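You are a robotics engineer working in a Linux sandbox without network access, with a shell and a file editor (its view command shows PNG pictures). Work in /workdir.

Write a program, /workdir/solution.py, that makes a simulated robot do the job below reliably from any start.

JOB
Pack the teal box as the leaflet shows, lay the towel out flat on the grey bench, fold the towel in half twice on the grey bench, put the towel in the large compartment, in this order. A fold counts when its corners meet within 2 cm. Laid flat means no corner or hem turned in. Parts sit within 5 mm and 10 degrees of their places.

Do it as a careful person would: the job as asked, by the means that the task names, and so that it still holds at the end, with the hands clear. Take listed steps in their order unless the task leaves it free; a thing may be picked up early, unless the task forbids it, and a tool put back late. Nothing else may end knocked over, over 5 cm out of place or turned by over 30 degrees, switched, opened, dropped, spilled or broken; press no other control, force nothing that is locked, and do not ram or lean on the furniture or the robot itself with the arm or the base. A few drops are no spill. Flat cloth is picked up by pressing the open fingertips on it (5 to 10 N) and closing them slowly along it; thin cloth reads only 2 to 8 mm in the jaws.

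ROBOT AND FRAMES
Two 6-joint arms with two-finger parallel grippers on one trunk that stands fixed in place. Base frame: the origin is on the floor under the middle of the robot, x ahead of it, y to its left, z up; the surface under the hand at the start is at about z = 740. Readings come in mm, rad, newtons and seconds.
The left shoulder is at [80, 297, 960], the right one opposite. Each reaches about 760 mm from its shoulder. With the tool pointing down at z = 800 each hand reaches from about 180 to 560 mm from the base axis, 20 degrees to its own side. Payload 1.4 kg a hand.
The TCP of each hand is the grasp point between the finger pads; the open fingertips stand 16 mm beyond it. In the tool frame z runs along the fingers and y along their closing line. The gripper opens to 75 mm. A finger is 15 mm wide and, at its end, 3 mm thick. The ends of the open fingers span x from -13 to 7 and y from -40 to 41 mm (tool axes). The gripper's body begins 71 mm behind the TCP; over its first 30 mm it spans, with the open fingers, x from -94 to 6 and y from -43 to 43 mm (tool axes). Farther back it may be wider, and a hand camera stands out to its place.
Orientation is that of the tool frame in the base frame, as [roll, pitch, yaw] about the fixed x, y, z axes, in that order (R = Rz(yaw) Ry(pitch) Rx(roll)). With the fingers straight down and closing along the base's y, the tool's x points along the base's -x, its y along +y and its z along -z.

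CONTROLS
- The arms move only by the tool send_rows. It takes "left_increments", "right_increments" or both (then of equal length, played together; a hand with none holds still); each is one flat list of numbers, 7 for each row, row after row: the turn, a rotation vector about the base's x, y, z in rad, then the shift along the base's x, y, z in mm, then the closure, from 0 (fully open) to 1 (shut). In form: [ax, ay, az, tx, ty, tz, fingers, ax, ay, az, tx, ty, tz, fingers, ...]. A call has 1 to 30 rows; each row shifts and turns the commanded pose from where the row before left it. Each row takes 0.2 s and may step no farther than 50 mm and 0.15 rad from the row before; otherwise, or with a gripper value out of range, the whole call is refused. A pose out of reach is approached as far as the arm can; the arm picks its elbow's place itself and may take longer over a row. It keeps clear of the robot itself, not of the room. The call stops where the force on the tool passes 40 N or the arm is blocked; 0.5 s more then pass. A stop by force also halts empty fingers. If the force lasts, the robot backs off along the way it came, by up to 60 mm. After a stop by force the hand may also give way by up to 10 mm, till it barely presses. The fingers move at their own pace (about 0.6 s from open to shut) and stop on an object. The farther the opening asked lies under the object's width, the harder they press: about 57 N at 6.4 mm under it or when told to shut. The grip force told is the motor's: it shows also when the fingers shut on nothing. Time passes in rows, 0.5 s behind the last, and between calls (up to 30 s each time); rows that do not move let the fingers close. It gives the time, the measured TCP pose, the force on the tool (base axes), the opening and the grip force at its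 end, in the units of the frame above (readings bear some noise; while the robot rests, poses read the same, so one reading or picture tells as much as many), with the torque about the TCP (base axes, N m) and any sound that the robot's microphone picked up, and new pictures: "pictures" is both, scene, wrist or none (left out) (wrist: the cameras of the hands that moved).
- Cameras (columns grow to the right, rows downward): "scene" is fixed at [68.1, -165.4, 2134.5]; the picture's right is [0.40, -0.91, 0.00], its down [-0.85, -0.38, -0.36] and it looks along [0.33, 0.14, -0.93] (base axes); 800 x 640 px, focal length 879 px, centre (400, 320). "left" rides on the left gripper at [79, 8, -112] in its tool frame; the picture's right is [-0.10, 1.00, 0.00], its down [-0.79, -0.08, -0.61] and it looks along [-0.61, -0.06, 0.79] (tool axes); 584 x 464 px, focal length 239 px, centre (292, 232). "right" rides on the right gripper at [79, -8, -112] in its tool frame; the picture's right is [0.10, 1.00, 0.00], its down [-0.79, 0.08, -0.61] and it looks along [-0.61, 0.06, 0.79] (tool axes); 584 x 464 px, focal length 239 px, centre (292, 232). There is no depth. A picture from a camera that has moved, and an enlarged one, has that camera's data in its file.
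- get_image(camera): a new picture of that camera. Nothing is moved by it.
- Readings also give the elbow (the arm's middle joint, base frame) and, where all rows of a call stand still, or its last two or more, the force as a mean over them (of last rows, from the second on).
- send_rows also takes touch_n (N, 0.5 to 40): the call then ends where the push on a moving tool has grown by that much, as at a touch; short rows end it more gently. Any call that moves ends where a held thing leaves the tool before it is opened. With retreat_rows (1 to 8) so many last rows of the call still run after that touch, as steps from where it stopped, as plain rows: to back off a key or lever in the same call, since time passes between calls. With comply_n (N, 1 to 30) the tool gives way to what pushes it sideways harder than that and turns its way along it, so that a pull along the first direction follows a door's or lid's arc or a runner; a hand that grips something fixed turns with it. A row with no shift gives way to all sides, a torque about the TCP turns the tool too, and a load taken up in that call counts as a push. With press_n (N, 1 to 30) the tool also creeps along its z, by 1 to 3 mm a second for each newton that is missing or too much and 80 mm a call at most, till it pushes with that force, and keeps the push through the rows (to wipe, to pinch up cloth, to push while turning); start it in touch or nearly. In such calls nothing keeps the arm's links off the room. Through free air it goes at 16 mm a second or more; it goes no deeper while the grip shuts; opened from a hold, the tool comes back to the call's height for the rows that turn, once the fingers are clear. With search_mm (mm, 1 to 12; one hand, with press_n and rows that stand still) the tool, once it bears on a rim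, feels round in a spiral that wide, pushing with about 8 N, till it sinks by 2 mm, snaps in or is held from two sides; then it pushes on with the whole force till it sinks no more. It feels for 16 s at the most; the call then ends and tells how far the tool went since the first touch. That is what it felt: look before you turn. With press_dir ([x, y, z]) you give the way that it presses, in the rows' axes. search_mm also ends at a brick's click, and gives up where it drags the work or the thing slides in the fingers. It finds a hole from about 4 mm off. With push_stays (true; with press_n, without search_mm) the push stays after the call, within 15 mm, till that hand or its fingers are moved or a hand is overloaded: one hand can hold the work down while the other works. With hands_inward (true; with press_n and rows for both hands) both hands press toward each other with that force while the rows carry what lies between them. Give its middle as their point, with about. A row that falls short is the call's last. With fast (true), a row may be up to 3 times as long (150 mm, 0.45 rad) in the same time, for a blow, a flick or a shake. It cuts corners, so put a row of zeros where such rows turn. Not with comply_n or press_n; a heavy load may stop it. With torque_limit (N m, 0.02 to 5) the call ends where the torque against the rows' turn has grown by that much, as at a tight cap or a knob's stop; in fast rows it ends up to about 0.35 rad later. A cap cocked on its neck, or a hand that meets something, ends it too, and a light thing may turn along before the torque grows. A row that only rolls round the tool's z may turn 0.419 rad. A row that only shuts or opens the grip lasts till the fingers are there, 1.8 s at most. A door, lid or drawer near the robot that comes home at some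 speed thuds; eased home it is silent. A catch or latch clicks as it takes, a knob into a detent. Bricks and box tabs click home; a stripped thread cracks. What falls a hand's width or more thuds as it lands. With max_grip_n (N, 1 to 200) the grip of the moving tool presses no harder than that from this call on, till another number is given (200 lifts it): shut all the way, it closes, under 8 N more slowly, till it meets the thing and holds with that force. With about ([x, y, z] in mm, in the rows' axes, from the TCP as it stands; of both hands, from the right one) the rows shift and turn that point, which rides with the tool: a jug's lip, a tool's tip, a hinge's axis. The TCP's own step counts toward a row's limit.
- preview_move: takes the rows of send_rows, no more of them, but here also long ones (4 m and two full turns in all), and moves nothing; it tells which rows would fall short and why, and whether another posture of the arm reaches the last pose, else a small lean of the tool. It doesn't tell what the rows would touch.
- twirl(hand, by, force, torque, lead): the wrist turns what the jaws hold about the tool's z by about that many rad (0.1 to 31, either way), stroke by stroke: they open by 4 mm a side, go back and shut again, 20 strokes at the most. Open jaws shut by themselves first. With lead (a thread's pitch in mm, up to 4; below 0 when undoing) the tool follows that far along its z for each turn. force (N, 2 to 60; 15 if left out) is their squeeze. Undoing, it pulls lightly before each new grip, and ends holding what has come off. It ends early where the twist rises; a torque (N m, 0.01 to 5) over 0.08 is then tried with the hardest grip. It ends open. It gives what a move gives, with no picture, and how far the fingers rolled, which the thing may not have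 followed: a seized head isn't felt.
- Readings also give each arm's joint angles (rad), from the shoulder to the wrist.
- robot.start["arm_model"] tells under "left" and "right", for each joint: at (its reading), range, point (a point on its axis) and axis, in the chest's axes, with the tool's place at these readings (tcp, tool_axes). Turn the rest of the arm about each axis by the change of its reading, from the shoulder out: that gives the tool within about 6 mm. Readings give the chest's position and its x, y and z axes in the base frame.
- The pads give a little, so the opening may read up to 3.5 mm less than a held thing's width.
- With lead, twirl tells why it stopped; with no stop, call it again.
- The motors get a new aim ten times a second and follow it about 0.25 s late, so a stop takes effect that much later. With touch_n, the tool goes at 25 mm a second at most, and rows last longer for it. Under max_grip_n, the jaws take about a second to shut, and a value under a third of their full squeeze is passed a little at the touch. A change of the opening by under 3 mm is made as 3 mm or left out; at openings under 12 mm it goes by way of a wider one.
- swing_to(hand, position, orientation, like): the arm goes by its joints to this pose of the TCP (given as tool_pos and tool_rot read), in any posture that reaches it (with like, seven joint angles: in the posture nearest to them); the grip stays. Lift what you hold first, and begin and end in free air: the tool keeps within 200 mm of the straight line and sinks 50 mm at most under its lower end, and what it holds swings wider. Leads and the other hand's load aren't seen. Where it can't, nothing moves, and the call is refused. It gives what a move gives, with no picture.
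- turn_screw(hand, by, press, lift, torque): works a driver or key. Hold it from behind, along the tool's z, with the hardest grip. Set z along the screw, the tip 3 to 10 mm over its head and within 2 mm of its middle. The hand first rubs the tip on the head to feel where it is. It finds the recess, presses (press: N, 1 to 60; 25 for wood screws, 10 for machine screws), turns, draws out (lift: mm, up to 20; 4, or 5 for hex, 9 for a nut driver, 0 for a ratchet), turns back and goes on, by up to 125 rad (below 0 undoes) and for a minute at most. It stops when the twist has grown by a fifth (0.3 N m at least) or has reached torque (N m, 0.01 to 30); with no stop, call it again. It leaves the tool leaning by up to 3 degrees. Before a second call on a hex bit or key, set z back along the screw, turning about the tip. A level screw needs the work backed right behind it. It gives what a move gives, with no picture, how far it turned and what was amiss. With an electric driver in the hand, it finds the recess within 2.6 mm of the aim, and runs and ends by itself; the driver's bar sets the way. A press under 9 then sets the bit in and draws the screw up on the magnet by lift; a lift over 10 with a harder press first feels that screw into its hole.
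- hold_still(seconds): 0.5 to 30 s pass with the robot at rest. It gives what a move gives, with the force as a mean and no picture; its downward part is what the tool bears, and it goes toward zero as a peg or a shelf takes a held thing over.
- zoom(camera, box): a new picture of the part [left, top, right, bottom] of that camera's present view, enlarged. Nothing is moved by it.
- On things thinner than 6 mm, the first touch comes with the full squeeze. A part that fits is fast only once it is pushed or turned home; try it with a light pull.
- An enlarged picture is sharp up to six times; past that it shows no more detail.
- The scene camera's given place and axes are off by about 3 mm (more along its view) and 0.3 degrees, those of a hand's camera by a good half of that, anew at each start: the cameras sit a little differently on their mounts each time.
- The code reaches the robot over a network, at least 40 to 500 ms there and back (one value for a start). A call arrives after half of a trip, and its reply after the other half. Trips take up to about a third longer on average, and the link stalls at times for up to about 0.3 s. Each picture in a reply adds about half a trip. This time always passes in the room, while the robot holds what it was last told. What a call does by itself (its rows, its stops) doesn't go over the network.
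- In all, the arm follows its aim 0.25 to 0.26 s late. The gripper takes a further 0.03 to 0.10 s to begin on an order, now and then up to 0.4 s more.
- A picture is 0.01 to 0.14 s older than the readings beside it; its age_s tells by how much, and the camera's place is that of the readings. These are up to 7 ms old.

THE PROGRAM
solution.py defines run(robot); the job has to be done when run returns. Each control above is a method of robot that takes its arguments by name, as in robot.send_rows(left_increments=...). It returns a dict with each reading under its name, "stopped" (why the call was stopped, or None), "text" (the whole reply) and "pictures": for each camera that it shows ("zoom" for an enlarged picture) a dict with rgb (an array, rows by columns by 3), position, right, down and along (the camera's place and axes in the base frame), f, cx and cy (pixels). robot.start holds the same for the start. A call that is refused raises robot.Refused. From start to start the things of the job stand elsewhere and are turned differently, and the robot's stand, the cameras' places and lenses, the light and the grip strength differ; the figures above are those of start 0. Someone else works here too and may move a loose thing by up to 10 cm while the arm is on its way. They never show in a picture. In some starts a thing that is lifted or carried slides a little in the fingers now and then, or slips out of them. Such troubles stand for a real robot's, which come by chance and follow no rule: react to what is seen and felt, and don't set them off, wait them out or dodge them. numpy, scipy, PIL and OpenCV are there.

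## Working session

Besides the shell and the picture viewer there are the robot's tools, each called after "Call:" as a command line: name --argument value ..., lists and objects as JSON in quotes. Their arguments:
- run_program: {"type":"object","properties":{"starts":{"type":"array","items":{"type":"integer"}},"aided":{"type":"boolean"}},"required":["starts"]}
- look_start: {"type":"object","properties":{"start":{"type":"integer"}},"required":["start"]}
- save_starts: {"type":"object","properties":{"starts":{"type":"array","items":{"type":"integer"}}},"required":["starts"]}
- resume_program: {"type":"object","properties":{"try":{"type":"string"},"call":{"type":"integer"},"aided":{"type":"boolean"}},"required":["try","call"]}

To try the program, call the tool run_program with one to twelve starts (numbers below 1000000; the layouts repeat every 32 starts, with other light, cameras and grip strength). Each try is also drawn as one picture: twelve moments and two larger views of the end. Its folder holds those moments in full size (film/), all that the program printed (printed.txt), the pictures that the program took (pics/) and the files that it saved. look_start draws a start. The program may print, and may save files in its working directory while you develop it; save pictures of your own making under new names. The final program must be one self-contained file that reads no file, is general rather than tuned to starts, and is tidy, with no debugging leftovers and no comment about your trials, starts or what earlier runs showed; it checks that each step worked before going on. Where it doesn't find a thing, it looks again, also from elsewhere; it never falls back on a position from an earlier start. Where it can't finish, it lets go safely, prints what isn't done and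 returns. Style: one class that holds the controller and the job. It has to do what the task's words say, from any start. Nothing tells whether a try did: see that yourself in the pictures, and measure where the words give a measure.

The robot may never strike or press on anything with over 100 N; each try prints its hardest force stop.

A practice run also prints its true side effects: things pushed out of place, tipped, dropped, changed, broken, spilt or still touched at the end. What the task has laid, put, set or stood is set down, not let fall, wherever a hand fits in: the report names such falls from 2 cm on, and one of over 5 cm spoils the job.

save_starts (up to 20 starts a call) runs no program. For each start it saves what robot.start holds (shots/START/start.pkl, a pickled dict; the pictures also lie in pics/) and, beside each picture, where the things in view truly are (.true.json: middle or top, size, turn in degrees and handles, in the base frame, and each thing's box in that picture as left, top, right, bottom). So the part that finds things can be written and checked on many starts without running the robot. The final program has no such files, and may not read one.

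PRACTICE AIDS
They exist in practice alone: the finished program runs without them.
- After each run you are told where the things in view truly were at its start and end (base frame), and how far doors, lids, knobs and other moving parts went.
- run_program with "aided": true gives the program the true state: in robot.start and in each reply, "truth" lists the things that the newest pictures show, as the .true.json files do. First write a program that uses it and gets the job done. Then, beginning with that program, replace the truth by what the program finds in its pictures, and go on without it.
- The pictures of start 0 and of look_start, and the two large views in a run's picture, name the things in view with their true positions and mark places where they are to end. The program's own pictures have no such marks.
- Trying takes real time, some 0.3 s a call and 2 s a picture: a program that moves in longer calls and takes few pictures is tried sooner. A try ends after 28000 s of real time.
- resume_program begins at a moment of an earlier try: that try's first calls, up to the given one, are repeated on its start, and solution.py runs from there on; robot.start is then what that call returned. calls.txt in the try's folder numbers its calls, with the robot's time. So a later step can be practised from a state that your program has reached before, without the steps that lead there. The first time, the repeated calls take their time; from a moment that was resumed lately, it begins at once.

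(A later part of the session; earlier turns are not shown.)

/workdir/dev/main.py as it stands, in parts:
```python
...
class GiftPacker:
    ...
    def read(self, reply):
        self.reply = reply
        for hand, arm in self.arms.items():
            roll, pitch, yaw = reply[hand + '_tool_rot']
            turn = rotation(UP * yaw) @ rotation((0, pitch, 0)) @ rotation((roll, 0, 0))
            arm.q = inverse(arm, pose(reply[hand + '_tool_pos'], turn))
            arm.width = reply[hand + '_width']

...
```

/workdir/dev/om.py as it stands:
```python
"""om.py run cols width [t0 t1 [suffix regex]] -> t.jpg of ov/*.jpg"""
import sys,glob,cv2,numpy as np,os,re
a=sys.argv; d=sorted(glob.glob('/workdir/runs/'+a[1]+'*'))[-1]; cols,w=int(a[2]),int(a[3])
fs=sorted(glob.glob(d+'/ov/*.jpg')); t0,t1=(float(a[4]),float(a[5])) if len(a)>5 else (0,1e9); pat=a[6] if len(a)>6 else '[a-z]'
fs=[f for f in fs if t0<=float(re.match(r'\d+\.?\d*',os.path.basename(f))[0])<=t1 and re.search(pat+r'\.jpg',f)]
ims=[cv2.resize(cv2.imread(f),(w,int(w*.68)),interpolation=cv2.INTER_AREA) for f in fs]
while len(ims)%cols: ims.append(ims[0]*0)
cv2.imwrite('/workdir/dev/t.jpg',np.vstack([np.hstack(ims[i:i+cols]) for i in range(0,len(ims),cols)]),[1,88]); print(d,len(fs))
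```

Call:
run_program --starts '[2,9,27,31,1,13,16,30]' --aided true

```text
start 2: the program ran to its end; ended at 952 s after 474 calls; force stops 0; side effects: none; picture: runs/036_start2/film.png
truly, at the start (base frame, mm): foam inlay middle [504.0, 175.0, 750.0], turned -83.0 degrees; orange lotion bottle middle [201.0, 158.0, 772.0], turned -74.0 degrees; blue lotion bottle middle [697.0, 61.0, 772.0], turned 20.0 degrees; green lotion bottle middle [307.0, 171.0, 772.0], turned -53.0 degrees; red lotion bottle middle [402.0, 244.0, 772.0], turned 178.0 degrees; purple wrapped soap middle [396.0, 187.0, 762.0], turned -17.0 degrees; pink wrapped soap middle [621.0, 288.0, 762.0], turned 63.0 degrees; cream wrapped soap middle [267.0, 285.0, 762.0], turned -93.0 degrees; towel middle [438.0, -42.0, 764.0], its own corners [[401.0, 31.0, 744.0], [469.0, -26.0, 743.0], [445.0, 34.0, 743.0], [358.0, -145.0, 743.0]], 22% lying open; grey bench top [545.0, -180.0, 740.0], turned -90.0 degrees; large compartment top [342.0, 430.0, 744.0], turned -90.0 degrees; teal box middle [390.0, 430.0, 758.0], turned -90.0 degrees; yellow t-shirt middle [447.0, -390.0, 762.0], its own corners (two of the hem, then the upper outer ends) [[397.0, -413.0, 743.0], [451.0, -384.0, 742.0], [480.0, -452.0, 741.0], [403.0, -275.0, 741.0]], the middle of its top edge [492.0, -355.0, 742.0], 22% lying open
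truly, at the end (base frame, mm): foam inlay middle [490.0, 428.0, 754.0], turned -90.0 degrees; orange lotion bottle middle [512.0, 499.0, 776.0], turned 76.0 degrees; blue lotion bottle middle [510.0, 452.0, 776.0], turned 37.0 degrees; green lotion bottle middle [511.0, 405.0, 776.0], turned -23.0 degrees; red lotion bottle middle [510.0, 358.0, 776.0], turned -136.0 degrees; purple wrapped soap middle [470.0, 490.0, 766.0], turned 90.0 degrees; pink wrapped soap middle [467.0, 429.0, 766.0], turned 89.0 degrees; cream wrapped soap middle [466.0, 364.0, 766.0], turned -90.0 degrees; towel middle [344.0, 429.0, 760.0], its own corners [[289.0, 496.0, 774.0], [297.0, 516.0, 747.0], [274.0, 467.0, 784.0], [274.0, 488.0, 779.0]], 25% lying open; grey bench top [545.0, -180.0, 740.0], turned -90.0 degrees; large compartment top [341.0, 430.0, 744.0], turned -90.0 degrees; white mailer right inner wall middle [260.0, 671.0, 741.0], turned to 0.0 degrees (shut 90.0, open 0.0); white mailer right front ear middle [173.0, 750.0, 741.0], turned to -0.0 degrees (shut 90.0, open 0.0); white mailer right wall top middle [260.0, 705.0, 741.0], turned to 0.0 degrees (shut 90.0, open 0.0); white mailer right outer wall middle [260.0, 740.0, 741.0], turned to -0.0 degrees (shut 90.0, open 0.0); pink sample box middle [395.0, 655.0, 748.0], turned 0.0 degrees
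truly, parts that move: white mailer right inner wall turns from 90 (shut) to 0 (open) degrees: 0 at the start, 0 to 0 on the way, 0 at the end; white mailer right front ear turns from 90 (shut) to 0 (open) degrees: -0 at the start, -0 to -0 on the way, -0 at the end; white mailer right wall top turns from 90 (shut) to 0 (open) degrees: 0 at the start, 0 to 0 on the way, 0 at the end; white mailer right outer wall turns from 90 (shut) to 0 (open) degrees: -0 at the start, -0 to -0 on the way, -0 at the end; white mailer right lid wing turns from 90 (shut) to 0 (open) degrees: 0 at the start, 0 to 0 on the way, 0 at the end; white mailer right back ear turns from 90 (shut) to 0 (open) degrees: 0 at the start, 0 to 0 on the way, 0 at the end; white mailer front wall turns from 90 (shut) to 0 (open) degrees: 0 at the start, 0 to 0 on the way, 0 at the end
the arm was stopped: stopped in row 7 (left hand): the held thing left the tool; the commanded pose is now the measured one
Done: the box is packed and the folded towel lies in it.

start 9: the program ran to its end; ended at 2574 s after 1021 calls; force stops 0; side effects: none; picture: runs/036_start9/film.png
truly, at the start (base frame, mm): foam inlay middle [567.0, 250.0, 750.0], turned 93.0 degrees; orange lotion bottle middle [211.0, 177.0, 772.0], turned -168.0 degrees; blue lotion bottle middle [391.0, 236.0, 772.0], turned 172.0 degrees; green lotion bottle middle [228.0, 296.0, 772.0], turned 165.0 degrees; red lotion bottle middle [457.0, 306.0, 772.0], turned 162.0 degrees; purple wrapped soap middle [458.0, 247.0, 762.0], turned 152.0 degrees; pink wrapped soap middle [388.0, 326.0, 762.0], turned 102.0 degrees; cream wrapped soap middle [265.0, 230.0, 762.0], turned -44.0 degrees; towel middle [378.0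, 57.0, 762.0], its own corners [[363.0, 133.0, 766.0], [423.0, 67.0, 743.0], [405.0, 134.0, 743.0], [283.0, -56.0, 744.0]], 27% lying open; grey bench top [545.0, -130.0, 740.0], turned -90.0 degrees; large compartment top [342.0, 480.0, 744.0], turned -90.0 degrees; teal box middle [390.0, 480.0, 758.0], turned -90.0 degrees; yellow t-shirt middle [447.0, -340.0, 762.0], its own corners (two of the hem, then the upper outer ends) [[397.0, -363.0, 743.0], [451.0, -334.0, 742.0], [480.0, -402.0, 741.0], [403.0, -225.0, 741.0]], the middle of its top edge [492.0, -305.0, 742.0], 22% lying open
truly, at the end (base frame, mm): foam inlay middle [491.0, 476.0, 754.0], turned -91.0 degrees; orange lotion bottle middle [515.0, 545.0, 776.0], turned 10.0 degrees; blue lotion bottle middle [513.0, 498.0, 776.0], turned -130.0 degrees; green lotion bottle middle [514.0, 452.0, 776.0], turned -92.0 degrees; red lotion bottle middle [513.0, 404.0, 776.0], turned -152.0 degrees; purple wrapped soap middle [470.0, 538.0, 766.0], turned 89.0 degrees; pink wrapped soap middle [470.0, 476.0, 766.0], turned 89.0 degrees; cream wrapped soap middle [469.0, 412.0, 766.0], turned -91.0 degrees; towel middle [476.0, 31.0, 747.0], its own corners [[344.0, 29.0, 744.0], [552.0, 233.0, 752.0], [347.0, 41.0, 748.0], [538.0, -176.0, 757.0]], 47% lying open; grey bench top [545.0, -130.0, 740.0], turned -90.0 degrees; large compartment top [343.0, 478.0, 744.0], turned -91.0 degrees; teal box middle [391.0, 477.0, 758.0], turned -91.0 degrees; folded yellow t-shirt middle [390.0, -745.0, 771.0], turned -89.0 degrees; folded yellow t-shirt middle [400.0, -740.0, 750.0], turned -91.0 degrees; yellow t-shirt middle [447.0, -340.0, 762.0], its own corners (two of the hem, then the upper outer ends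) [[397.0, -363.0, 743.0], [451.0, -334.0, 742.0], [480.0, -402.0, 741.0], [403.0, -225.0, 741.0]], the middle of its top edge [492.0, -305.0, 742.0], 22% lying open
truly, parts that move: white mailer right inner wall turns from 90 (shut) to 0 (open) degrees: 0 at the start, 0 to 0 on the way, 0 at the end; white mailer right wall top turns from 90 (shut) to 0 (open) degrees: 0 at the start, 0 to 0 on the way, 0 at the end; white mailer right outer wall turns from 90 (shut) to 0 (open) degrees: -0 at the start, -0 to -0 on the way, -0 at the end; white mailer right back ear turns from 90 (shut) to 0 (open) degrees: 0 at the start, 0 to 0 on the way, 0 at the end; white mailer right front ear turns from 90 (shut) to 0 (open) degrees: -0 at the start, -0 to -0 on the way, -0 at the end; white mailer right lid wing turns from 90 (shut) to 0 (open) degrees: 0 at the start, 0 to 0 on the way, 0 at the end; white mailer front wall turns from 90 (shut) to 0 (open) degrees: 0 at the start, 0 to 0 on the way, 0 at the end; white mailer back wall turns from 90 (shut) to 0 (open) degrees: -0 at the start, -0 to -0 on the way, -0 at the end
the arm does not reach that far
the towel is not where it was
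the towel is not where it was
Not done: folding and stowing the towel, the last check of the box (the towel does not lie folded in the box).

start 27: the program ran to its end; ended at 2633 s after 980 calls; force stops 0; side effects: none; picture: runs/036_start27/film.png
truly, at the start (base frame, mm): foam inlay middle [612.0, 96.0, 750.0], turned -98.0 degrees; orange lotion bottle middle [279.0, 67.0, 772.0], turned 68.0 degrees; blue lotion bottle middle [695.0, -74.0, 772.0], turned 106.0 degrees; green lotion bottle middle [504.0, 80.0, 772.0], turned -21.0 degrees; red lotion bottle middle [401.0, 187.0, 772.0], turned -89.0 degrees; purple wrapped soap middle [312.0, 144.0, 762.0], turned 99.0 degrees; pink wrapped soap middle [365.0, 70.0, 762.0], turned -34.0 degrees; cream wrapped soap middle [414.0, 133.0, 762.0], turned -92.0 degrees; towel middle [408.0, -94.0, 764.0], its own corners [[394.0, -20.0, 757.0], [448.0, -85.0, 743.0], [433.0, -25.0, 743.0], [312.0, -174.0, 743.0]], 22% lying open; grey bench top [595.0, -280.0, 740.0], turned -90.0 degrees; large compartment top [392.0, 330.0, 744.0], turned -90.0 degrees; teal box middle [440.0, 330.0, 758.0], turned -90.0 degrees
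truly, at the end (base frame, mm): foam inlay middle [539.0, 334.0, 754.0], turned -91.0 degrees; orange lotion bottle middle [561.0, 403.0, 776.0], turned 154.0 degrees; blue lotion bottle middle [561.0, 356.0, 776.0], turned 153.0 degrees; green lotion bottle middle [561.0, 309.0, 776.0], turned 9.0 degrees; red lotion bottle middle [559.0, 264.0, 776.0], turned -84.0 degrees; purple wrapped soap middle [518.0, 396.0, 766.0], turned 90.0 degrees; pink wrapped soap middle [518.0, 333.0, 766.0], turned 90.0 degrees; cream wrapped soap middle [518.0, 270.0, 766.0], turned -90.0 degrees; towel middle [429.0, -99.0, 758.0], its own corners [[342.0, -129.0, 743.0], [416.0, 57.0, 747.0], [468.0, -41.0, 743.0], [430.0, -263.0, 744.0]], 29% lying open; grey bench top [595.0, -280.0, 740.0], turned -90.0 degrees; large compartment top [390.0, 334.0, 744.0], turned -90.0 degrees; white mailer right inner wall middle [310.0, 571.0, 741.0], turned to 0.0 degrees (shut 90.0, open 0.0); white mailer right wall top middle [310.0, 605.0, 741.0], turned to 0.0 degrees (shut 90.0, open 0.0); white mailer right outer wall middle [310.0, 640.0, 741.0], turned to -0.0 degrees (shut 90.0, open 0.0); white mailer right back ear middle [397.0, 650.0, 741.0], turned to 0.0 degrees (shut 90.0, open 0.0); pink sample box middle [445.0, 555.0, 748.0], turned 0.0 degrees
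truly, parts that move: white mailer right inner wall turns from 90 (shut) to 0 (open) degrees: 0 at the start, 0 to 0 on the way, 0 at the end; white mailer right wall top turns from 90 (shut) to 0 (open) degrees: 0 at the start, 0 to 0 on the way, 0 at the end; white mailer right outer wall turns from 90 (shut) to 0 (open) degrees: -0 at the start, -0 to -0 on the way, -0 at the end; white mailer right back ear turns from 90 (shut) to 0 (open) degrees: 0 at the start, 0 to 0 on the way, 0 at the end; white mailer right front ear turns from 90 (shut) to 0 (open) degrees: -0 at the start, -0 to -0 on the way, -0 at the end; white mailer front wall turns from 90 (shut) to 0 (open) degrees: 0 at the start, 0 to 0 on the way, 0 at the end; white mailer right lid wing turns from 90 (shut) to 0 (open) degrees: 0 at the start, 0 to 0 on the way, 0 at the end
the fingers did not catch the towel
Not done: folding and stowing the towel, the last check of the box (the towel does not lie folded in the box).

start 31: the program ran to its end; ended at 2531 s after 963 calls; force stops 0; side effects: none; picture: runs/036_start31/film.png
truly, at the start (base frame, mm): foam inlay middle [512.0, 97.0, 750.0], turned -73.0 degrees; orange lotion bottle middle [204.0, 123.0, 772.0], turned -151.0 degrees; blue lotion bottle middle [384.0, 117.0, 772.0], turned -94.0 degrees; green lotion bottle middle [172.0, 244.0, 772.0], turned -52.0 degrees; red lotion bottle middle [308.0, 190.0, 772.0], turned -85.0 degrees; purple wrapped soap middle [244.0, 192.0, 762.0], turned 132.0 degrees; pink wrapped soap middle [389.0, 204.0, 762.0], turned 123.0 degrees; cream wrapped soap middle [326.0, 123.0, 762.0], turned 93.0 degrees; towel middle [333.0, -61.0, 762.0], its own corners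 [[303.0, 7.0, 755.0], [369.0, -53.0, 742.0], [352.0, 9.0, 743.0], [229.0, -154.0, 743.0]], 23% lying open; grey bench top [495.0, -230.0, 740.0], turned -90.0 degrees; large compartment top [292.0, 380.0, 744.0], turned -90.0 degrees; yellow t-shirt middle [397.0, -440.0, 762.0], its own corners (two of the hem, then the upper outer ends) [[346.0, -463.0, 743.0], [401.0, -434.0, 742.0], [429.0, -502.0, 741.0], [353.0, -325.0, 741.0]], the middle of its top edge [442.0, -405.0, 742.0], 22% lying open; teal box middle [340.0, 380.0, 758.0], turned -90.0 degrees; gift box leaflet middle [705.0, 126.0, 873.0], turned -91.0 degrees; pink sample box middle [345.0, 605.0, 748.0], turned 0.0 degrees
truly, at the end (base frame, mm): foam inlay middle [440.0, 378.0, 754.0], turned -91.0 degrees; orange lotion bottle middle [462.0, 449.0, 776.0], turned 13.0 degrees; blue lotion bottle middle [462.0, 401.0, 776.0], turned -45.0 degrees; green lotion bottle middle [463.0, 355.0, 776.0], turned 81.0 degrees; red lotion bottle middle [462.0, 309.0, 776.0], turned -68.0 degrees; purple wrapped soap middle [421.0, 442.0, 766.0], turned 89.0 degrees; pink wrapped soap middle [419.0, 380.0, 766.0], turned 89.0 degrees; cream wrapped soap middle [418.0, 316.0, 766.0], turned 89.0 degrees; towel middle [339.0, 60.0, 743.0], its own corners [[198.0, -89.0, 745.0], [486.0, -86.0, 743.0], [485.0, 207.0, 743.0], [193.0, 205.0, 743.0]], 99% lying open; grey bench top [495.0, -230.0, 740.0], turned -90.0 degrees; large compartment top [292.0, 379.0, 744.0], turned -90.0 degrees; white mailer right inner wall middle [210.0, 621.0, 741.0], turned to 0.0 degrees (shut 90.0, open 0.0); white mailer right wall top middle [210.0, 655.0, 741.0], turned to 0.0 degrees (shut 90.0, open 0.0); white mailer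 right front ear middle [123.0, 700.0, 741.0], turned to -0.0 degrees (shut 90.0, open 0.0); white mailer right outer wall middle [210.0, 690.0, 741.0], turned to -0.0 degrees (shut 90.0, open 0.0); white mailer right back ear middle [297.0, 700.0, 741.0], turned to 0.0 degrees (shut 90.0, open 0.0)
truly, parts that move: white mailer right back ear turns from 90 (shut) to 0 (open) degrees: 0 at the start, 0 to 0 on the way, 0 at the end; white mailer front wall turns from 90 (shut) to 0 (open) degrees: 0 at the start, 0 to 0 on the way, 0 at the end; white mailer back wall turns from 90 (shut) to 0 (open) degrees: -0 at the start, -0 to -0 on the way, -0 at the end; white mailer right inner wall turns from 90 (shut) to 0 (open) degrees: 0 at the start, 0 to 0 on the way, 0 at the end; white mailer right wall top turns from 90 (shut) to 0 (open) degrees: 0 at the start, 0 to 0 on the way, 0 at the end; white mailer right front ear turns from 90 (shut) to 0 (open) degrees: -0 at the start, -0 to -0 on the way, -0 at the end; white mailer right outer wall turns from 90 (shut) to 0 (open) degrees: -0 at the start, -0 to -0 on the way, -0 at the end; white mailer right lid wing turns from 90 (shut) to 0 (open) degrees: 0 at the start, 0 to 0 on the way, 0 at the end
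the towel is not where it was
the fingers did not catch the towel
Not done: folding and stowing the towel, the last check of the box (the towel does not lie folded in the box).

start 1: the program ran to its end; ended at 469 s after 265 calls; force stops 0; side effects: none; picture: runs/036_start1/film.png
truly, at the start (base frame, mm): foam inlay middle [609.0, 97.0, 750.0], turned -83.0 degrees; orange lotion bottle middle [320.0, 7.0, 772.0], turned -13.0 degrees; blue lotion bottle middle [515.0, 74.0, 772.0], turned -130.0 degrees; green lotion bottle middle [488.0, 140.0, 772.0], turned 9.0 degrees; red lotion bottle middle [395.0, 97.0, 772.0], turned 72.0 degrees; purple wrapped soap middle [434.0, 173.0, 762.0], turned -12.0 degrees; pink wrapped soap middle [322.0, 150.0, 762.0], turned 94.0 degrees; cream wrapped soap middle [367.0, 169.0, 762.0], turned -87.0 degrees; towel middle [447.0, -83.0, 762.0], its own corners [[423.0, -16.0, 775.0], [490.0, -78.0, 742.0], [474.0, -8.0, 743.0], [332.0, -158.0, 743.0]], 24% lying open; grey bench top [645.0, -280.0, 740.0], turned -90.0 degrees; large compartment top [442.0, 330.0, 744.0], turned -90.0 degrees; teal box middle [490.0, 330.0, 758.0], turned -90.0 degrees
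truly, at the end (base frame, mm): foam inlay middle [589.0, 330.0, 754.0], turned -90.0 degrees; orange lotion bottle middle [610.0, 401.0, 776.0], turned -14.0 degrees; blue lotion bottle middle [611.0, 354.0, 776.0], turned -145.0 degrees; green lotion bottle middle [609.0, 307.0, 776.0], turned -19.0 degrees; red lotion bottle middle [609.0, 260.0, 776.0], turned 87.0 degrees; purple wrapped soap middle [434.0, 173.0, 762.0], turned -12.0 degrees; pink wrapped soap middle [566.0, 331.0, 766.0], turned 89.0 degrees; cream wrapped soap middle [566.0, 268.0, 766.0], turned -90.0 degrees; towel middle [447.0, -83.0, 762.0], its own corners [[423.0, -16.0, 775.0], [490.0, -78.0, 742.0], [474.0, -8.0, 743.0], [332.0, -158.0, 743.0]], 24% lying open; grey bench top [645.0, -280.0, 740.0], turned -90.0 degrees; large compartment top [441.0, 330.0, 744.0], turned -90.0 degrees
truly, parts that move: white mailer right inner wall turns from 90 (shut) to 0 (open) degrees: 0 at the start, 0 to 0 on the way, 0 at the end; white mailer right lid wing turns from 90 (shut) to 0 (open) degrees: 0 at the start, 0 to 0 on the way, 0 at the end; white mailer tuck flap turns from 90 (shut) to 0 (open) degrees: -0 at the start, -0 to -0 on the way, -0 at the end; white mailer right wall top turns from 90 (shut) to 0 (open) degrees: 0 at the start, 0 to 0 on the way, 0 at the end; white mailer right back ear turns from 90 (shut) to 0 (open) degrees: 0 at the start, 0 to 0 on the way, 0 at the end; white mailer right front ear turns from 90 (shut) to 0 (open) degrees: -0 at the start, -0 to -0 on the way, -0 at the end; white mailer front wall turns from 90 (shut) to 0 (open) degrees: 0 at the start, 0 to 0 on the way, 0 at the end; white mailer right outer wall turns from 90 (shut) to 0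 (open) degrees: -0 at the start, -0 to -0 on the way, -0 at the end
no hand reaches the purple
no hand reaches the purple
no hand reaches the purple
no hand reaches the purple
no hand reaches the purple
no hand reaches the purple
no hand reaches the purple
no hand reaches the purple
no hand reaches the purple
no hand reaches the purple
no hand reaches the purple
Not done: packing the box, folding and stowing the towel, the last check of the box (the purple is not in its place).

start 13: the program ran to its end; ended at 2817 s after 1064 calls; force stops 0; side effects: none; picture: runs/036_start13/film.png
truly, at the start (base frame, mm): foam inlay middle [635.0, 195.0, 750.0], turned -90.0 degrees; orange lotion bottle middle [375.0, 201.0, 772.0], turned -8.0 degrees; blue lotion bottle middle [318.0, 107.0, 772.0], turned 100.0 degrees; green lotion bottle middle [711.0, 201.0, 772.0], turned -10.0 degrees; red lotion bottle middle [321.0, 281.0, 772.0], turned 2.0 degrees; purple wrapped soap middle [428.0, 163.0, 762.0], turned -75.0 degrees; pink wrapped soap middle [548.0, 237.0, 762.0], turned 113.0 degrees; cream wrapped soap middle [429.0, 280.0, 762.0], turned -82.0 degrees; towel middle [478.0, 7.0, 762.0], its own corners [[463.0, 83.0, 766.0], [523.0, 17.0, 743.0], [505.0, 84.0, 743.0], [383.0, -106.0, 744.0]], 27% lying open; grey bench top [645.0, -180.0, 740.0], turned -90.0 degrees; large compartment top [442.0, 430.0, 744.0], turned -90.0 degrees; teal box middle [490.0, 430.0, 758.0], turned -90.0 degrees
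truly, at the end (base frame, mm): foam inlay middle [590.0, 428.0, 754.0], turned -90.0 degrees; orange lotion bottle middle [610.0, 497.0, 776.0], turned 23.0 degrees; blue lotion bottle middle [610.0, 452.0, 776.0], turned 146.0 degrees; green lotion bottle middle [613.0, 405.0, 776.0], turned 17.0 degrees; red lotion bottle middle [613.0, 356.0, 776.0], turned 76.0 degrees; purple wrapped soap middle [567.0, 490.0, 766.0], turned -90.0 degrees; pink wrapped soap middle [567.0, 429.0, 766.0], turned 90.0 degrees; cream wrapped soap middle [568.0, 366.0, 766.0], turned -89.0 degrees; towel middle [445.0, -52.0, 757.0], its own corners [[467.0, -29.0, 745.0], [495.0, -230.0, 746.0], [522.0, 14.0, 743.0], [403.0, 125.0, 746.0]], 39% lying open; grey bench top [645.0, -180.0, 740.0], turned -90.0 degrees; large compartment top [442.0, 428.0, 744.0], turned -90.0 degrees; white mailer right front ear middle [273.0, 750.0, 741.0], turned to -0.0 degrees (shut 90.0, open 0.0); white mailer right inner wall middle [360.0, 671.0, 741.0], turned to 0.0 degrees (shut 90.0, open 0.0); white mailer right wall top middle [360.0, 705.0, 741.0], turned to 0.0 degrees (shut 90.0, open 0.0); white mailer right outer wall middle [360.0, 740.0, 741.0], turned to -0.0 degrees (shut 90.0, open 0.0); white mailer front wall middle [272.0, 860.0, 741.0], turned to 0.0 degrees (shut 90.0, open 0.0)
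truly, parts that move: white mailer right front ear turns from 90 (shut) to 0 (open) degrees: -0 at the start, -0 to -0 on the way, -0 at the end; white mailer right inner wall turns from 90 (shut) to 0 (open) degrees: 0 at the start, 0 to 0 on the way, 0 at the end; white mailer right wall top turns from 90 (shut) to 0 (open) degrees: 0 at the start, 0 to 0 on the way, 0 at the end; white mailer right outer wall turns from 90 (shut) to 0 (open) degrees: -0 at the start, -0 to -0 on the way, -0 at the end; white mailer front wall turns from 90 (shut) to 0 (open) degrees: 0 at the start, 0 to 0 on the way, 0 at the end; white mailer right lid wing turns from 90 (shut) to 0 (open) degrees: 0 at the start, 0 to 0 on the way, 0 at the end; white mailer right back ear turns from 90 (shut) to 0 (open) degrees: 0 at the start, 0 to 0 on the way, 0 at the end
the arm was stopped: stopped in row 9 (left hand): the held thing left the tool; the commanded pose is now the measured one
the fingers did not catch the towel
Not done: folding and stowing the towel, the last check of the box (the towel does not lie folded in the box).

start 16: the program ran to its end; ended at 1400 s after 700 calls; force stops 0; side effects: none; picture: runs/036_start16/film.png
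truly, at the start (base frame, mm): foam inlay middle [631.0, 28.0, 750.0], turned -88.0 degrees; orange lotion bottle middle [486.0, 87.0, 772.0], turned 87.0 degrees; blue lotion bottle middle [530.0, 31.0, 772.0], turned -94.0 degrees; green lotion bottle middle [541.0, 84.0, 772.0], turned 175.0 degrees; red lotion bottle middle [488.0, 136.0, 772.0], turned -115.0 degrees; purple wrapped soap middle [408.0, 114.0, 762.0], turned 108.0 degrees; pink wrapped soap middle [716.0, -67.0, 762.0], turned -93.0 degrees; cream wrapped soap middle [338.0, 99.0, 762.0], turned -53.0 degrees; towel middle [481.0, -121.0, 763.0], its own corners [[452.0, -49.0, 767.0], [517.0, -110.0, 742.0], [498.0, -51.0, 743.0], [379.0, -214.0, 743.0]], 24% lying open; grey bench top [645.0, -330.0, 740.0], turned -90.0 degrees; large compartment top [442.0, 280.0, 744.0], turned -90.0 degrees; teal box middle [490.0, 280.0, 758.0], turned -90.0 degrees; white mailer right inner wall middle [360.0, 521.0, 741.0], turned to 0.0 degrees (shut 90.0, open 0.0)
truly, at the end (base frame, mm): foam inlay middle [575.0, 277.0, 754.0], turned -89.0 degrees; orange lotion bottle middle [594.0, 346.0, 776.0], turned 162.0 degrees; blue lotion bottle middle [595.0, 299.0, 776.0], turned -63.0 degrees; green lotion bottle middle [597.0, 254.0, 776.0], turned -169.0 degrees; red lotion bottle middle [596.0, 208.0, 776.0], turned -129.0 degrees; purple wrapped soap middle [552.0, 339.0, 766.0], turned 91.0 degrees; pink wrapped soap middle [554.0, 277.0, 766.0], turned -90.0 degrees; cream wrapped soap middle [553.0, 213.0, 766.0], turned -89.0 degrees; towel middle [429.0, 256.0, 760.0], its own corners [[378.0, 348.0, 758.0], [372.0, 331.0, 761.0], [358.0, 310.0, 762.0], [447.0, 338.0, 752.0]], 25%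 lying open; grey bench top [645.0, -330.0, 740.0], turned -90.0 degrees; large compartment top [427.0, 277.0, 744.0], turned -89.0 degrees; white mailer right outer wall middle [360.0, 590.0, 741.0], turned to -0.0 degrees (shut 90.0, open 0.0); white mailer right wall top middle [360.0, 555.0, 741.0], turned to 0.0 degrees (shut 90.0, open 0.0); white mailer right inner wall middle [360.0, 521.0, 741.0], turned to 0.0 degrees (shut 90.0, open 0.0); white mailer right back ear middle [447.0, 600.0, 741.0], turned to 0.0 degrees (shut 90.0, open 0.0); white mailer back wall middle [448.0, 710.0, 741.0], turned to -0.0 degrees (shut 90.0, open 0.0)
truly, parts that move: white mailer right inner wall turns from 90 (shut) to 0 (open) degrees: 0 at the start, 0 to 0 on the way, 0 at the end; white mailer right outer wall turns from 90 (shut) to 0 (open) degrees: -0 at the start, -0 to -0 on the way, -0 at the end; white mailer right wall top turns from 90 (shut) to 0 (open) degrees: 0 at the start, 0 to 0 on the way, 0 at the end; white mailer right back ear turns from 90 (shut) to 0 (open) degrees: 0 at the start, 0 to 0 on the way, 0 at the end; white mailer back wall turns from 90 (shut) to 0 (open) degrees: -0 at the start, -0 to -0 on the way, -0 at the end; white mailer right lid wing turns from 90 (shut) to 0 (open) degrees: 0 at the start, 0 to 0 on the way, 0 at the end; white mailer right front ear turns from 90 (shut) to 0 (open) degrees: -0 at the start, -0 to -0 on the way, -0 at the end; white mailer front wall turns from 90 (shut) to 0 (open) degrees: 0 at the start, 0 to 0 on the way, 0 at the end
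the inlay does not go into its place
the arm was stopped: stopped in row 8 (left hand): the held thing left the tool; the commanded pose is now the measured one
Done: the box is packed and the folded towel lies in it.

start 30: the program ran to its end; ended at 2537 s after 1216 calls; force stops 0; side effects: none; picture: runs/036_start30/film.png
truly, at the start (base frame, mm): foam inlay middle [498.0, 170.0, 750.0], turned -88.0 degrees; orange lotion bottle middle [176.0, 182.0, 772.0], turned -73.0 degrees; blue lotion bottle middle [398.0, 187.0, 772.0], turned -164.0 degrees; green lotion bottle middle [369.0, 237.0, 772.0], turned 70.0 degrees; red lotion bottle middle [312.0, 273.0, 772.0], turned -176.0 degrees; purple wrapped soap middle [304.0, 175.0, 762.0], turned -91.0 degrees; pink wrapped soap middle [237.0, 261.0, 762.0], turned 90.0 degrees; cream wrapped soap middle [174.0, 242.0, 762.0], turned -158.0 degrees; towel middle [290.0, -27.0, 762.0], its own corners [[270.0, 46.0, 762.0], [332.0, -18.0, 742.0], [307.0, 50.0, 743.0], [195.0, -127.0, 743.0]], 24% lying open; grey bench top [495.0, -180.0, 740.0], turned -90.0 degrees; large compartment top [292.0, 430.0, 744.0], turned -90.0 degrees; yellow t-shirt middle [397.0, -390.0, 762.0], its own corners (two of the hem, then the upper outer ends) [[346.0, -413.0, 743.0], [401.0, -384.0, 742.0], [429.0, -452.0, 741.0], [353.0, -275.0, 741.0]], the middle of its top edge [442.0, -355.0, 742.0], 22% lying open; teal box middle [340.0, 430.0, 758.0], turned -90.0 degrees; gift box leaflet middle [682.0, 336.0, 873.0], turned -97.0 degrees
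truly, at the end (base frame, mm): foam inlay middle [438.0, 427.0, 754.0], turned -90.0 degrees; orange lotion bottle middle [460.0, 496.0, 776.0], turned 61.0 degrees; blue lotion bottle middle [461.0, 449.0, 776.0], turned -121.0 degrees; green lotion bottle middle [458.0, 403.0, 776.0], turned 87.0 degrees; red lotion bottle middle [458.0, 355.0, 776.0], turned -102.0 degrees; purple wrapped soap middle [417.0, 491.0, 766.0], turned -91.0 degrees; pink wrapped soap middle [415.0, 427.0, 766.0], turned 90.0 degrees; cream wrapped soap middle [417.0, 363.0, 766.0], turned -91.0 degrees; towel middle [419.0, 69.0, 743.0], its own corners [[281.0, -79.0, 744.0], [273.0, 215.0, 743.0], [562.0, 207.0, 747.0], [572.0, -76.0, 745.0]], 96% lying open; grey bench top [495.0, -180.0, 740.0], turned -90.0 degrees; large compartment top [290.0, 429.0, 744.0], turned -90.0 degrees; teal box middle [338.0, 429.0, 758.0], turned -90.0 degrees; folded yellow t-shirt middle [340.0, -795.0, 771.0], turned -89.0 degrees; folded yellow t-shirt middle [350.0, -791.0, 750.0], turned -91.0 degrees; yellow t-shirt middle [397.0, -390.0, 762.0], its own corners (two of the hem, then the upper outer ends) [[346.0, -413.0, 743.0], [401.0, -384.0, 742.0], [429.0, -452.0, 741.0], [353.0, -275.0, 741.0]], the middle of its top edge [442.0, -355.0, 742.0], 22% lying open; white mailer lid middle [384.0, 860.0, 741.0], turned to -0.0 degrees (shut 90.0, open 0.0)
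truly, parts that move: white mailer right back ear turns from 90 (shut) to 0 (open) degrees: 0 at the start, 0 to 0 on the way, 0 at the end; white mailer right lid wing turns from 90 (shut) to 0 (open) degrees: 0 at the start, 0 to 0 on the way, 0 at the end; white mailer right inner wall turns from 90 (shut) to 0 (open) degrees: 0 at the start, 0 to 0 on the way, 0 at the end; white mailer right wall top turns from 90 (shut) to 0 (open) degrees: 0 at the start, 0 to 0 on the way, 0 at the end; white mailer right outer wall turns from 90 (shut) to 0 (open) degrees: -0 at the start, -0 to -0 on the way, -0 at the end; white mailer right front ear turns from 90 (shut) to 0 (open) degrees: -0 at the start, -0 to -0 on the way, -0 at the end; white mailer front wall turns from 90 (shut) to 0 (open) degrees: 0 at the start, 0 to 0 on the way, 0 at the end; white mailer left front ear turns from 90 (shut) to 0 (open) degrees: -0 at the start, -0 to -0 on the way, -0 at the end
the purple does not go into its place
the purple does not go into its place
the purple does not go into its place
the purple does not go into its place
the towel is not where it was
the towel is not where it was
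the towel is not where it was
the towel is not where it was
the towel is not where it was
the towel is not where it was
the towel is not where it was
the towel is not where it was
the towel is not where it was
the towel is not where it was
the towel is not where it was
the towel is not where it was
Not done: folding and stowing the towel, the last check of the box (the towel does not lie folded in the box).
```

```bash
cd /workdir && cat > dev/st.py <<'EOF'
"""st.py runprefix: per-step summary"""
import sys,glob,re,ast,numpy as np
for d in sorted(glob.glob('/workdir/runs/'+sys.argv[1]+'*')):
    out=[];sh=None;T=None
    try: L=open(d+'/log.txt').read().split('\n')
    except: continue
    for i,l in enumerate(L):
        w=l.split(' ',2)
        if len(w)<3: continue
        if w[1]=='SHAPE':
            m=re.match(r'([\d.]+) \[ ?(\d+)\. +(\d+)\.\] D(\d+) (\[.*\]) (\d+)',w[2]); sh,a,b,D,miss,h=m.groups(); miss=max(eval(miss))
            m=re.match(r'\d+ TOWEL (\[\[.*\]\]) ([\d.]+)',L[i+1]); e=''
            if m:
                c=np.array(eval(m[1]))[:,:2]; dd=np.linalg.norm(c[:,None]-c,axis=2)
                if .4<float(sh)<.6 and int(b)<330 and int(a)<180: e=' e%d'%np.sort(dd,1)[:,1].max()
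                if float(sh)<.3 and int(b)<200: e=' E%d'%dd.max()
            out.append(f'\n' if False else f'| {w[0]} {sh[1:]} {a}x{b} m{miss}{e}')
        if w[1]=='ACT': out.append(w[2])
        if w[1]=='STEP' and w[2][0]!='N': out.append('F'+w[2][0])
        if w[1]=='SETBACK': out.append('!'+w[2][-28:] if 'stopped' not in w[2] else '!'+w[2][35:75])
    print(d[-11:],' '.join(out))
EOF
python dev/st.py 036_start2; python dev/st.py 036_start16;  python dev/om.py 036_start13 8 240 0 9999 t
```

```text
/036_start2 ! 7 (left hand): the held thing left the  | 469 .20 140x223 m78 | 504 .32 155x289 m77 | 545 .28 136x274 m53 | 583 .42 215x285 m99 | 617 .30 132x308 m76 | 656 .42 143x357 m64 | 696 .39 182x336 m115 | 732 .36 126x393 m85 | 776 .46 193x422 m140 | 824 .94 298x299 m13 F0 | 880 .48 150x300 m8 e17 F1 | 916 .24 145x157 m9 E15 F2 | 952 .23 145x156 m21 E54
036_start27 | 546 .18 133x209 m68 | 589 .35 146x316 m53 | 629 .55 202x370 m87 | 675 .44 203x404 m142 | 725 .45 204x395 m141 | 773 .47 277x292 m189 | 821 .84 287x289 m17 | 878 .95 297x300 m7 F0 | 932 .48 147x300 m5 e13 F1 | 978 .24 145x159 m8 E14 F2 | 1024 .25 157x176 m29 E44 | 1064 .19 120x184 m41 E133 | 1104 .24 116x292 m70 | 1147 .29 140x281 m53 | 1190 .35 166x258 m82 | 1235 .34 163x248 m74 | 1280 .31 136x267 m56 | 1325 .32 160x257 m67 | 1373 .30 140x319 m72 | 1421 .37 156x348 m75 | 1463 .53 212x307 m96 | 1507 .42 143x381 m68 | 1555 .44 208x399 m139 | 1606 .44 198x406 m143 | 1663 .45 199x401 m140 | 1716 .45 199x400 m139 | 1764 .51 294x300 m206 | 1812 .41 174x331 m98 | 1852 .39 186x272 m92 | 1901 .38 159x326 m95 | 1944 .28 147x266 m72 | 1994 .45 175x333 m75 | 2033 .48 201x352 m146 | 2083 .42 195x398 m138 | 2137 .93 298x298 m20 | 2189 .92 291x304 m24 !gers did not catch the towel | 2228 .95 298x300 m17 | 2275 .98 299x302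 m7 F0 | 2330 .49 149x305 m7 e14 F1 | 2374 .24 146x156 m8 E18 F2 | 2420 .26 142x211 m48 | 2458 .26 152x205 m55 | 2509 .40 204x281 m89 | 2548 .39 151x367 m91 | 2591 .28 134x315 m80
036_start16 !y does not go into its place ! 8 (left hand): the held thing left the  | 639 .21 147x230 m71 | 678 .29 138x302 m47 | 716 .34 137x318 m37 | 761 .40 166x308 m79 | 797 .34 146x306 m45 | 833 .35 170x255 m87 | 876 .31 123x302 m28 | 912 .41 184x262 m53 | 957 .29 136x287 m54 | 999 .39 148x350 m64 | 1049 .32 138x324 m60 | 1086 .40 141x399 m87 | 1132 .49 204x427 m151 | 1184 .50 210x418 m146 | 1223 .89 282x301 m13 | 1264 .95 296x301 m11 F0 | 1318 .48 151x300 m8 e14 F1 | 1361 .23 146x161 m20 E34 F2 | 1399 .22 150x153 m16 E93
/workdir/runs/036_start13 49
```

View /workdir/dev/t.jpg

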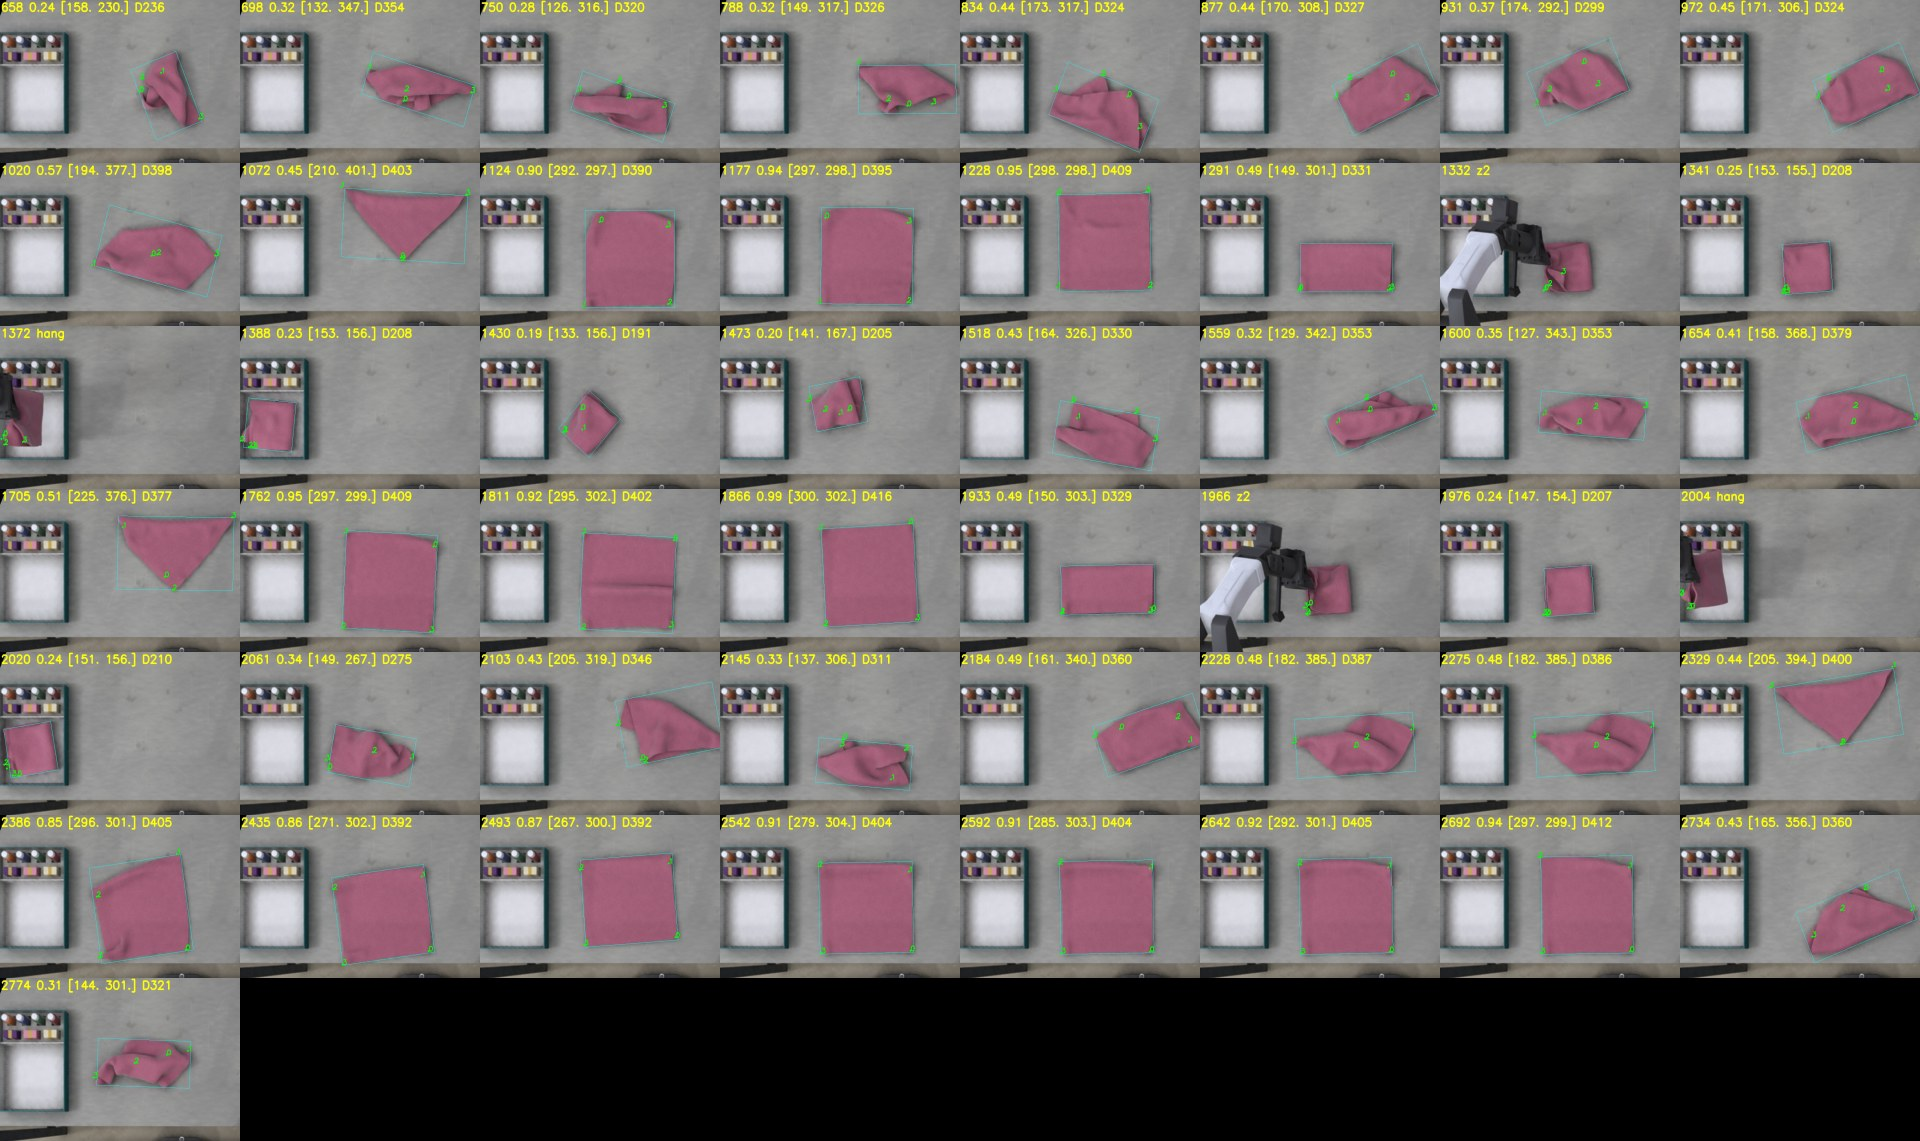

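```bash
cd /workdir && for s in 9 31 13 30; do python dev/st.py 036_start$s; done | sed 's/ m[0-9][0-9][0-9]//g; s/| [0-9]* \.[1-4][0-9] [0-9]*x[0-9]* m[2-9][0-9] /. /g'; python - <<'EOF'
import glob,cv2,numpy as np,os
rows=[]
for r,t0,t1 in (('036_start2',916,953),('036_start13',1341,1389),('036_start13',1976,2021),('036_start27',978,1025)):
    fs=[f for f in sorted(glob.glob(f'/workdir/runs/{r}/ov/*')) if t0<float(os.path.basename(f)[:6])<t1 and f[-5] in 'z' ]
    fs+=[f for f in sorted(glob.glob(f'/workdir/runs/{r}/ov/*t.jpg')) if t0<float(os.path.basename(f)[:6])<t1][-1:]
    ims=[cv2.resize(cv2.imread(f) if f[-5]=='z' else cv2.imread(f)[130:430,:380],(400,310)) for f in fs]; rows.append(np.hstack(ims[:4]))
cv2.imwrite('/workdir/dev/t.jpg',np.vstack(rows))
EOF
```

```text
/036_start9 . . . . | 722 .43 188x390 | 772 .47 205x409 | 822 .47 204x407 | 868 .47 203x410 | 921 .46 191x412 . | 1006 .46 184x404 | 1060 .46 201x405 | 1109 .46 200x401 | 1164 .46 202x396 | 1217 .47 201x408 | 1264 .42 193x389 | 1311 .47 200x401 | 1360 .47 204x406 | 1406 .60 260x301 | 1452 .81 269x299 m35 | 1498 .84 296x299 m38 | 1550 .88 290x299 m30 | 1597 .91 291x297 m14 F0 | 1658 .47 147x307 m15 e10 F1 | 1697 .24 150x152 m18 E25 F2 . E146 . E160 ! arm does not reach that far . E160 . . . . | 2024 .51 170x374 m62 | 2067 .43 193x390 | 2116 .45 203x385 | 2166 .46 207x390 | 2220 .46 207x389 | 2267 .45 207x400 . | 2351 .42 170x342 . | 2445 .39 169x357 !he towel is not where it was | 2464 .39 169x356 !he towel is not where it was | 2487 .39 169x356 | 2525 .45 189x352
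036_start31 . . . . . e152 | 655 .51 198x348 m88 | 700 .45 172x327 e175 | 745 .61 286x293 | 791 .82 280x297 m43 | 834 .82 269x295 m43 | 884 .82 269x298 m37 | 929 .84 272x297 m34 | 978 .82 269x298 m43 | 1022 .83 271x298 m44 | 1072 .83 268x297 m39 | 1122 .48 206x402 | 1168 .48 204x405 | 1210 .31 134x390 | 1257 .52 208x422 | 1318 .52 271x322 | 1360 .52 270x326 | 1406 .51 270x323 | 1462 .52 208x425 | 1506 .43 161x402 | 1551 .43 171x419 | 1600 .44 167x419 . . | 1735 .46 193x423 | 1780 .94 294x300 m12 F0 !he towel is not where it was . e52 . . . | 2003 .50 207x425 | 2053 .88 276x301 m13 | 2102 .85 270x302 m17 !gers did not catch the towel | 2141 .85 266x297 m13 | 2186 .87 273x301 m20 | 2231 .87 272x301 m17 | 2282 .79 255x305 m19 | 2329 .82 253x301 m14 | 2379 .46 199x398 | 2425 .47 191x419 | 2475 .95 297x305 m20
036_start13 ! 9 (left hand): the held thing left the  . | 698 .32 132x347 . . . e161 . e86 . . e63 | 1020 .57 194x377 m89 | 1072 .45 210x401 | 1124 .90 292x297 m34 | 1177 .94 297x298 m30 | 1228 .95 298x298 m11 F0 | 1291 .49 149x301 m6 e8 F1 | 1341 .25 153x155 m10 E16 F2 | 1388 .23 153x156 m15 E46 . E89 . E135 . e104 . . | 1654 .41 158x368 | 1705 .51 225x376 | 1762 .95 297x299 m23 | 1811 .92 295x302 m18 | 1866 .99 300x302 m6 F0 | 1933 .49 150x303 m7 e10 F1 | 1976 .24 147x154 m7 E13 F2 | 2020 .24 151x156 m15 E59 . | 2103 .43 205x319 . . . !gers did not catch the towel . | 2329 .44 205x394 | 2386 .85 296x301 m62 | 2435 .86 271x302 m15 | 2493 .87 267x300 m7 | 2542 .91 279x304 m13 | 2592 .91 285x303 m19 | 2642 .92 292x301 m26 | 2692 .94 297x299 m32 | 2734 .43 165x356 | 2774 .31 144x301 m72
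036_start30 !e does not go into its place !e does not go into its place !e does not go into its place !e does not go into its place . . !he towel is not where it was . !he towel is not where it was . . !he towel is not where it was . !he towel is not where it was . !he towel is not where it was . . . . | 1219 .46 177x404 | 1267 .42 202x402 | 1314 .45 263x300 | 1366 .46 200x396 | 1403 .46 201x394 | 1451 .46 205x417 | 1490 .54 208x405 | 1537 .97 301x309 m18 | 1579 .81 258x343 m46 | 1627 .90 297x302 m36 | 1678 .94 299x301 m29 | 1720 .90 293x299 m18 | 1763 .78 255x350 m55 !he towel is not where it was | 1776 .78 255x350 m55 !he towel is not where it was | 1794 .78 255x349 m54 !he towel is not where it was | 1812 .78 255x349 m54 !he towel is not where it was | 1830 .78 255x350 m56 !he towel is not where it was | 1848 .78 255x350 m55 !he towel is not where it was | 1866 .78 255x349 m54 | 1904 .21 147x168 m18 E85 . !he towel is not where it was . . . . | 2130 .45 195x411 | 2175 .46 201x418 | 2222 .46 203x409 | 2263 .45 206x400 | 2313 .44 196x421 . | 2398 .48 205x418 | 2446 .86 283x312 m28 | 2488 .82 268x338 m42
```

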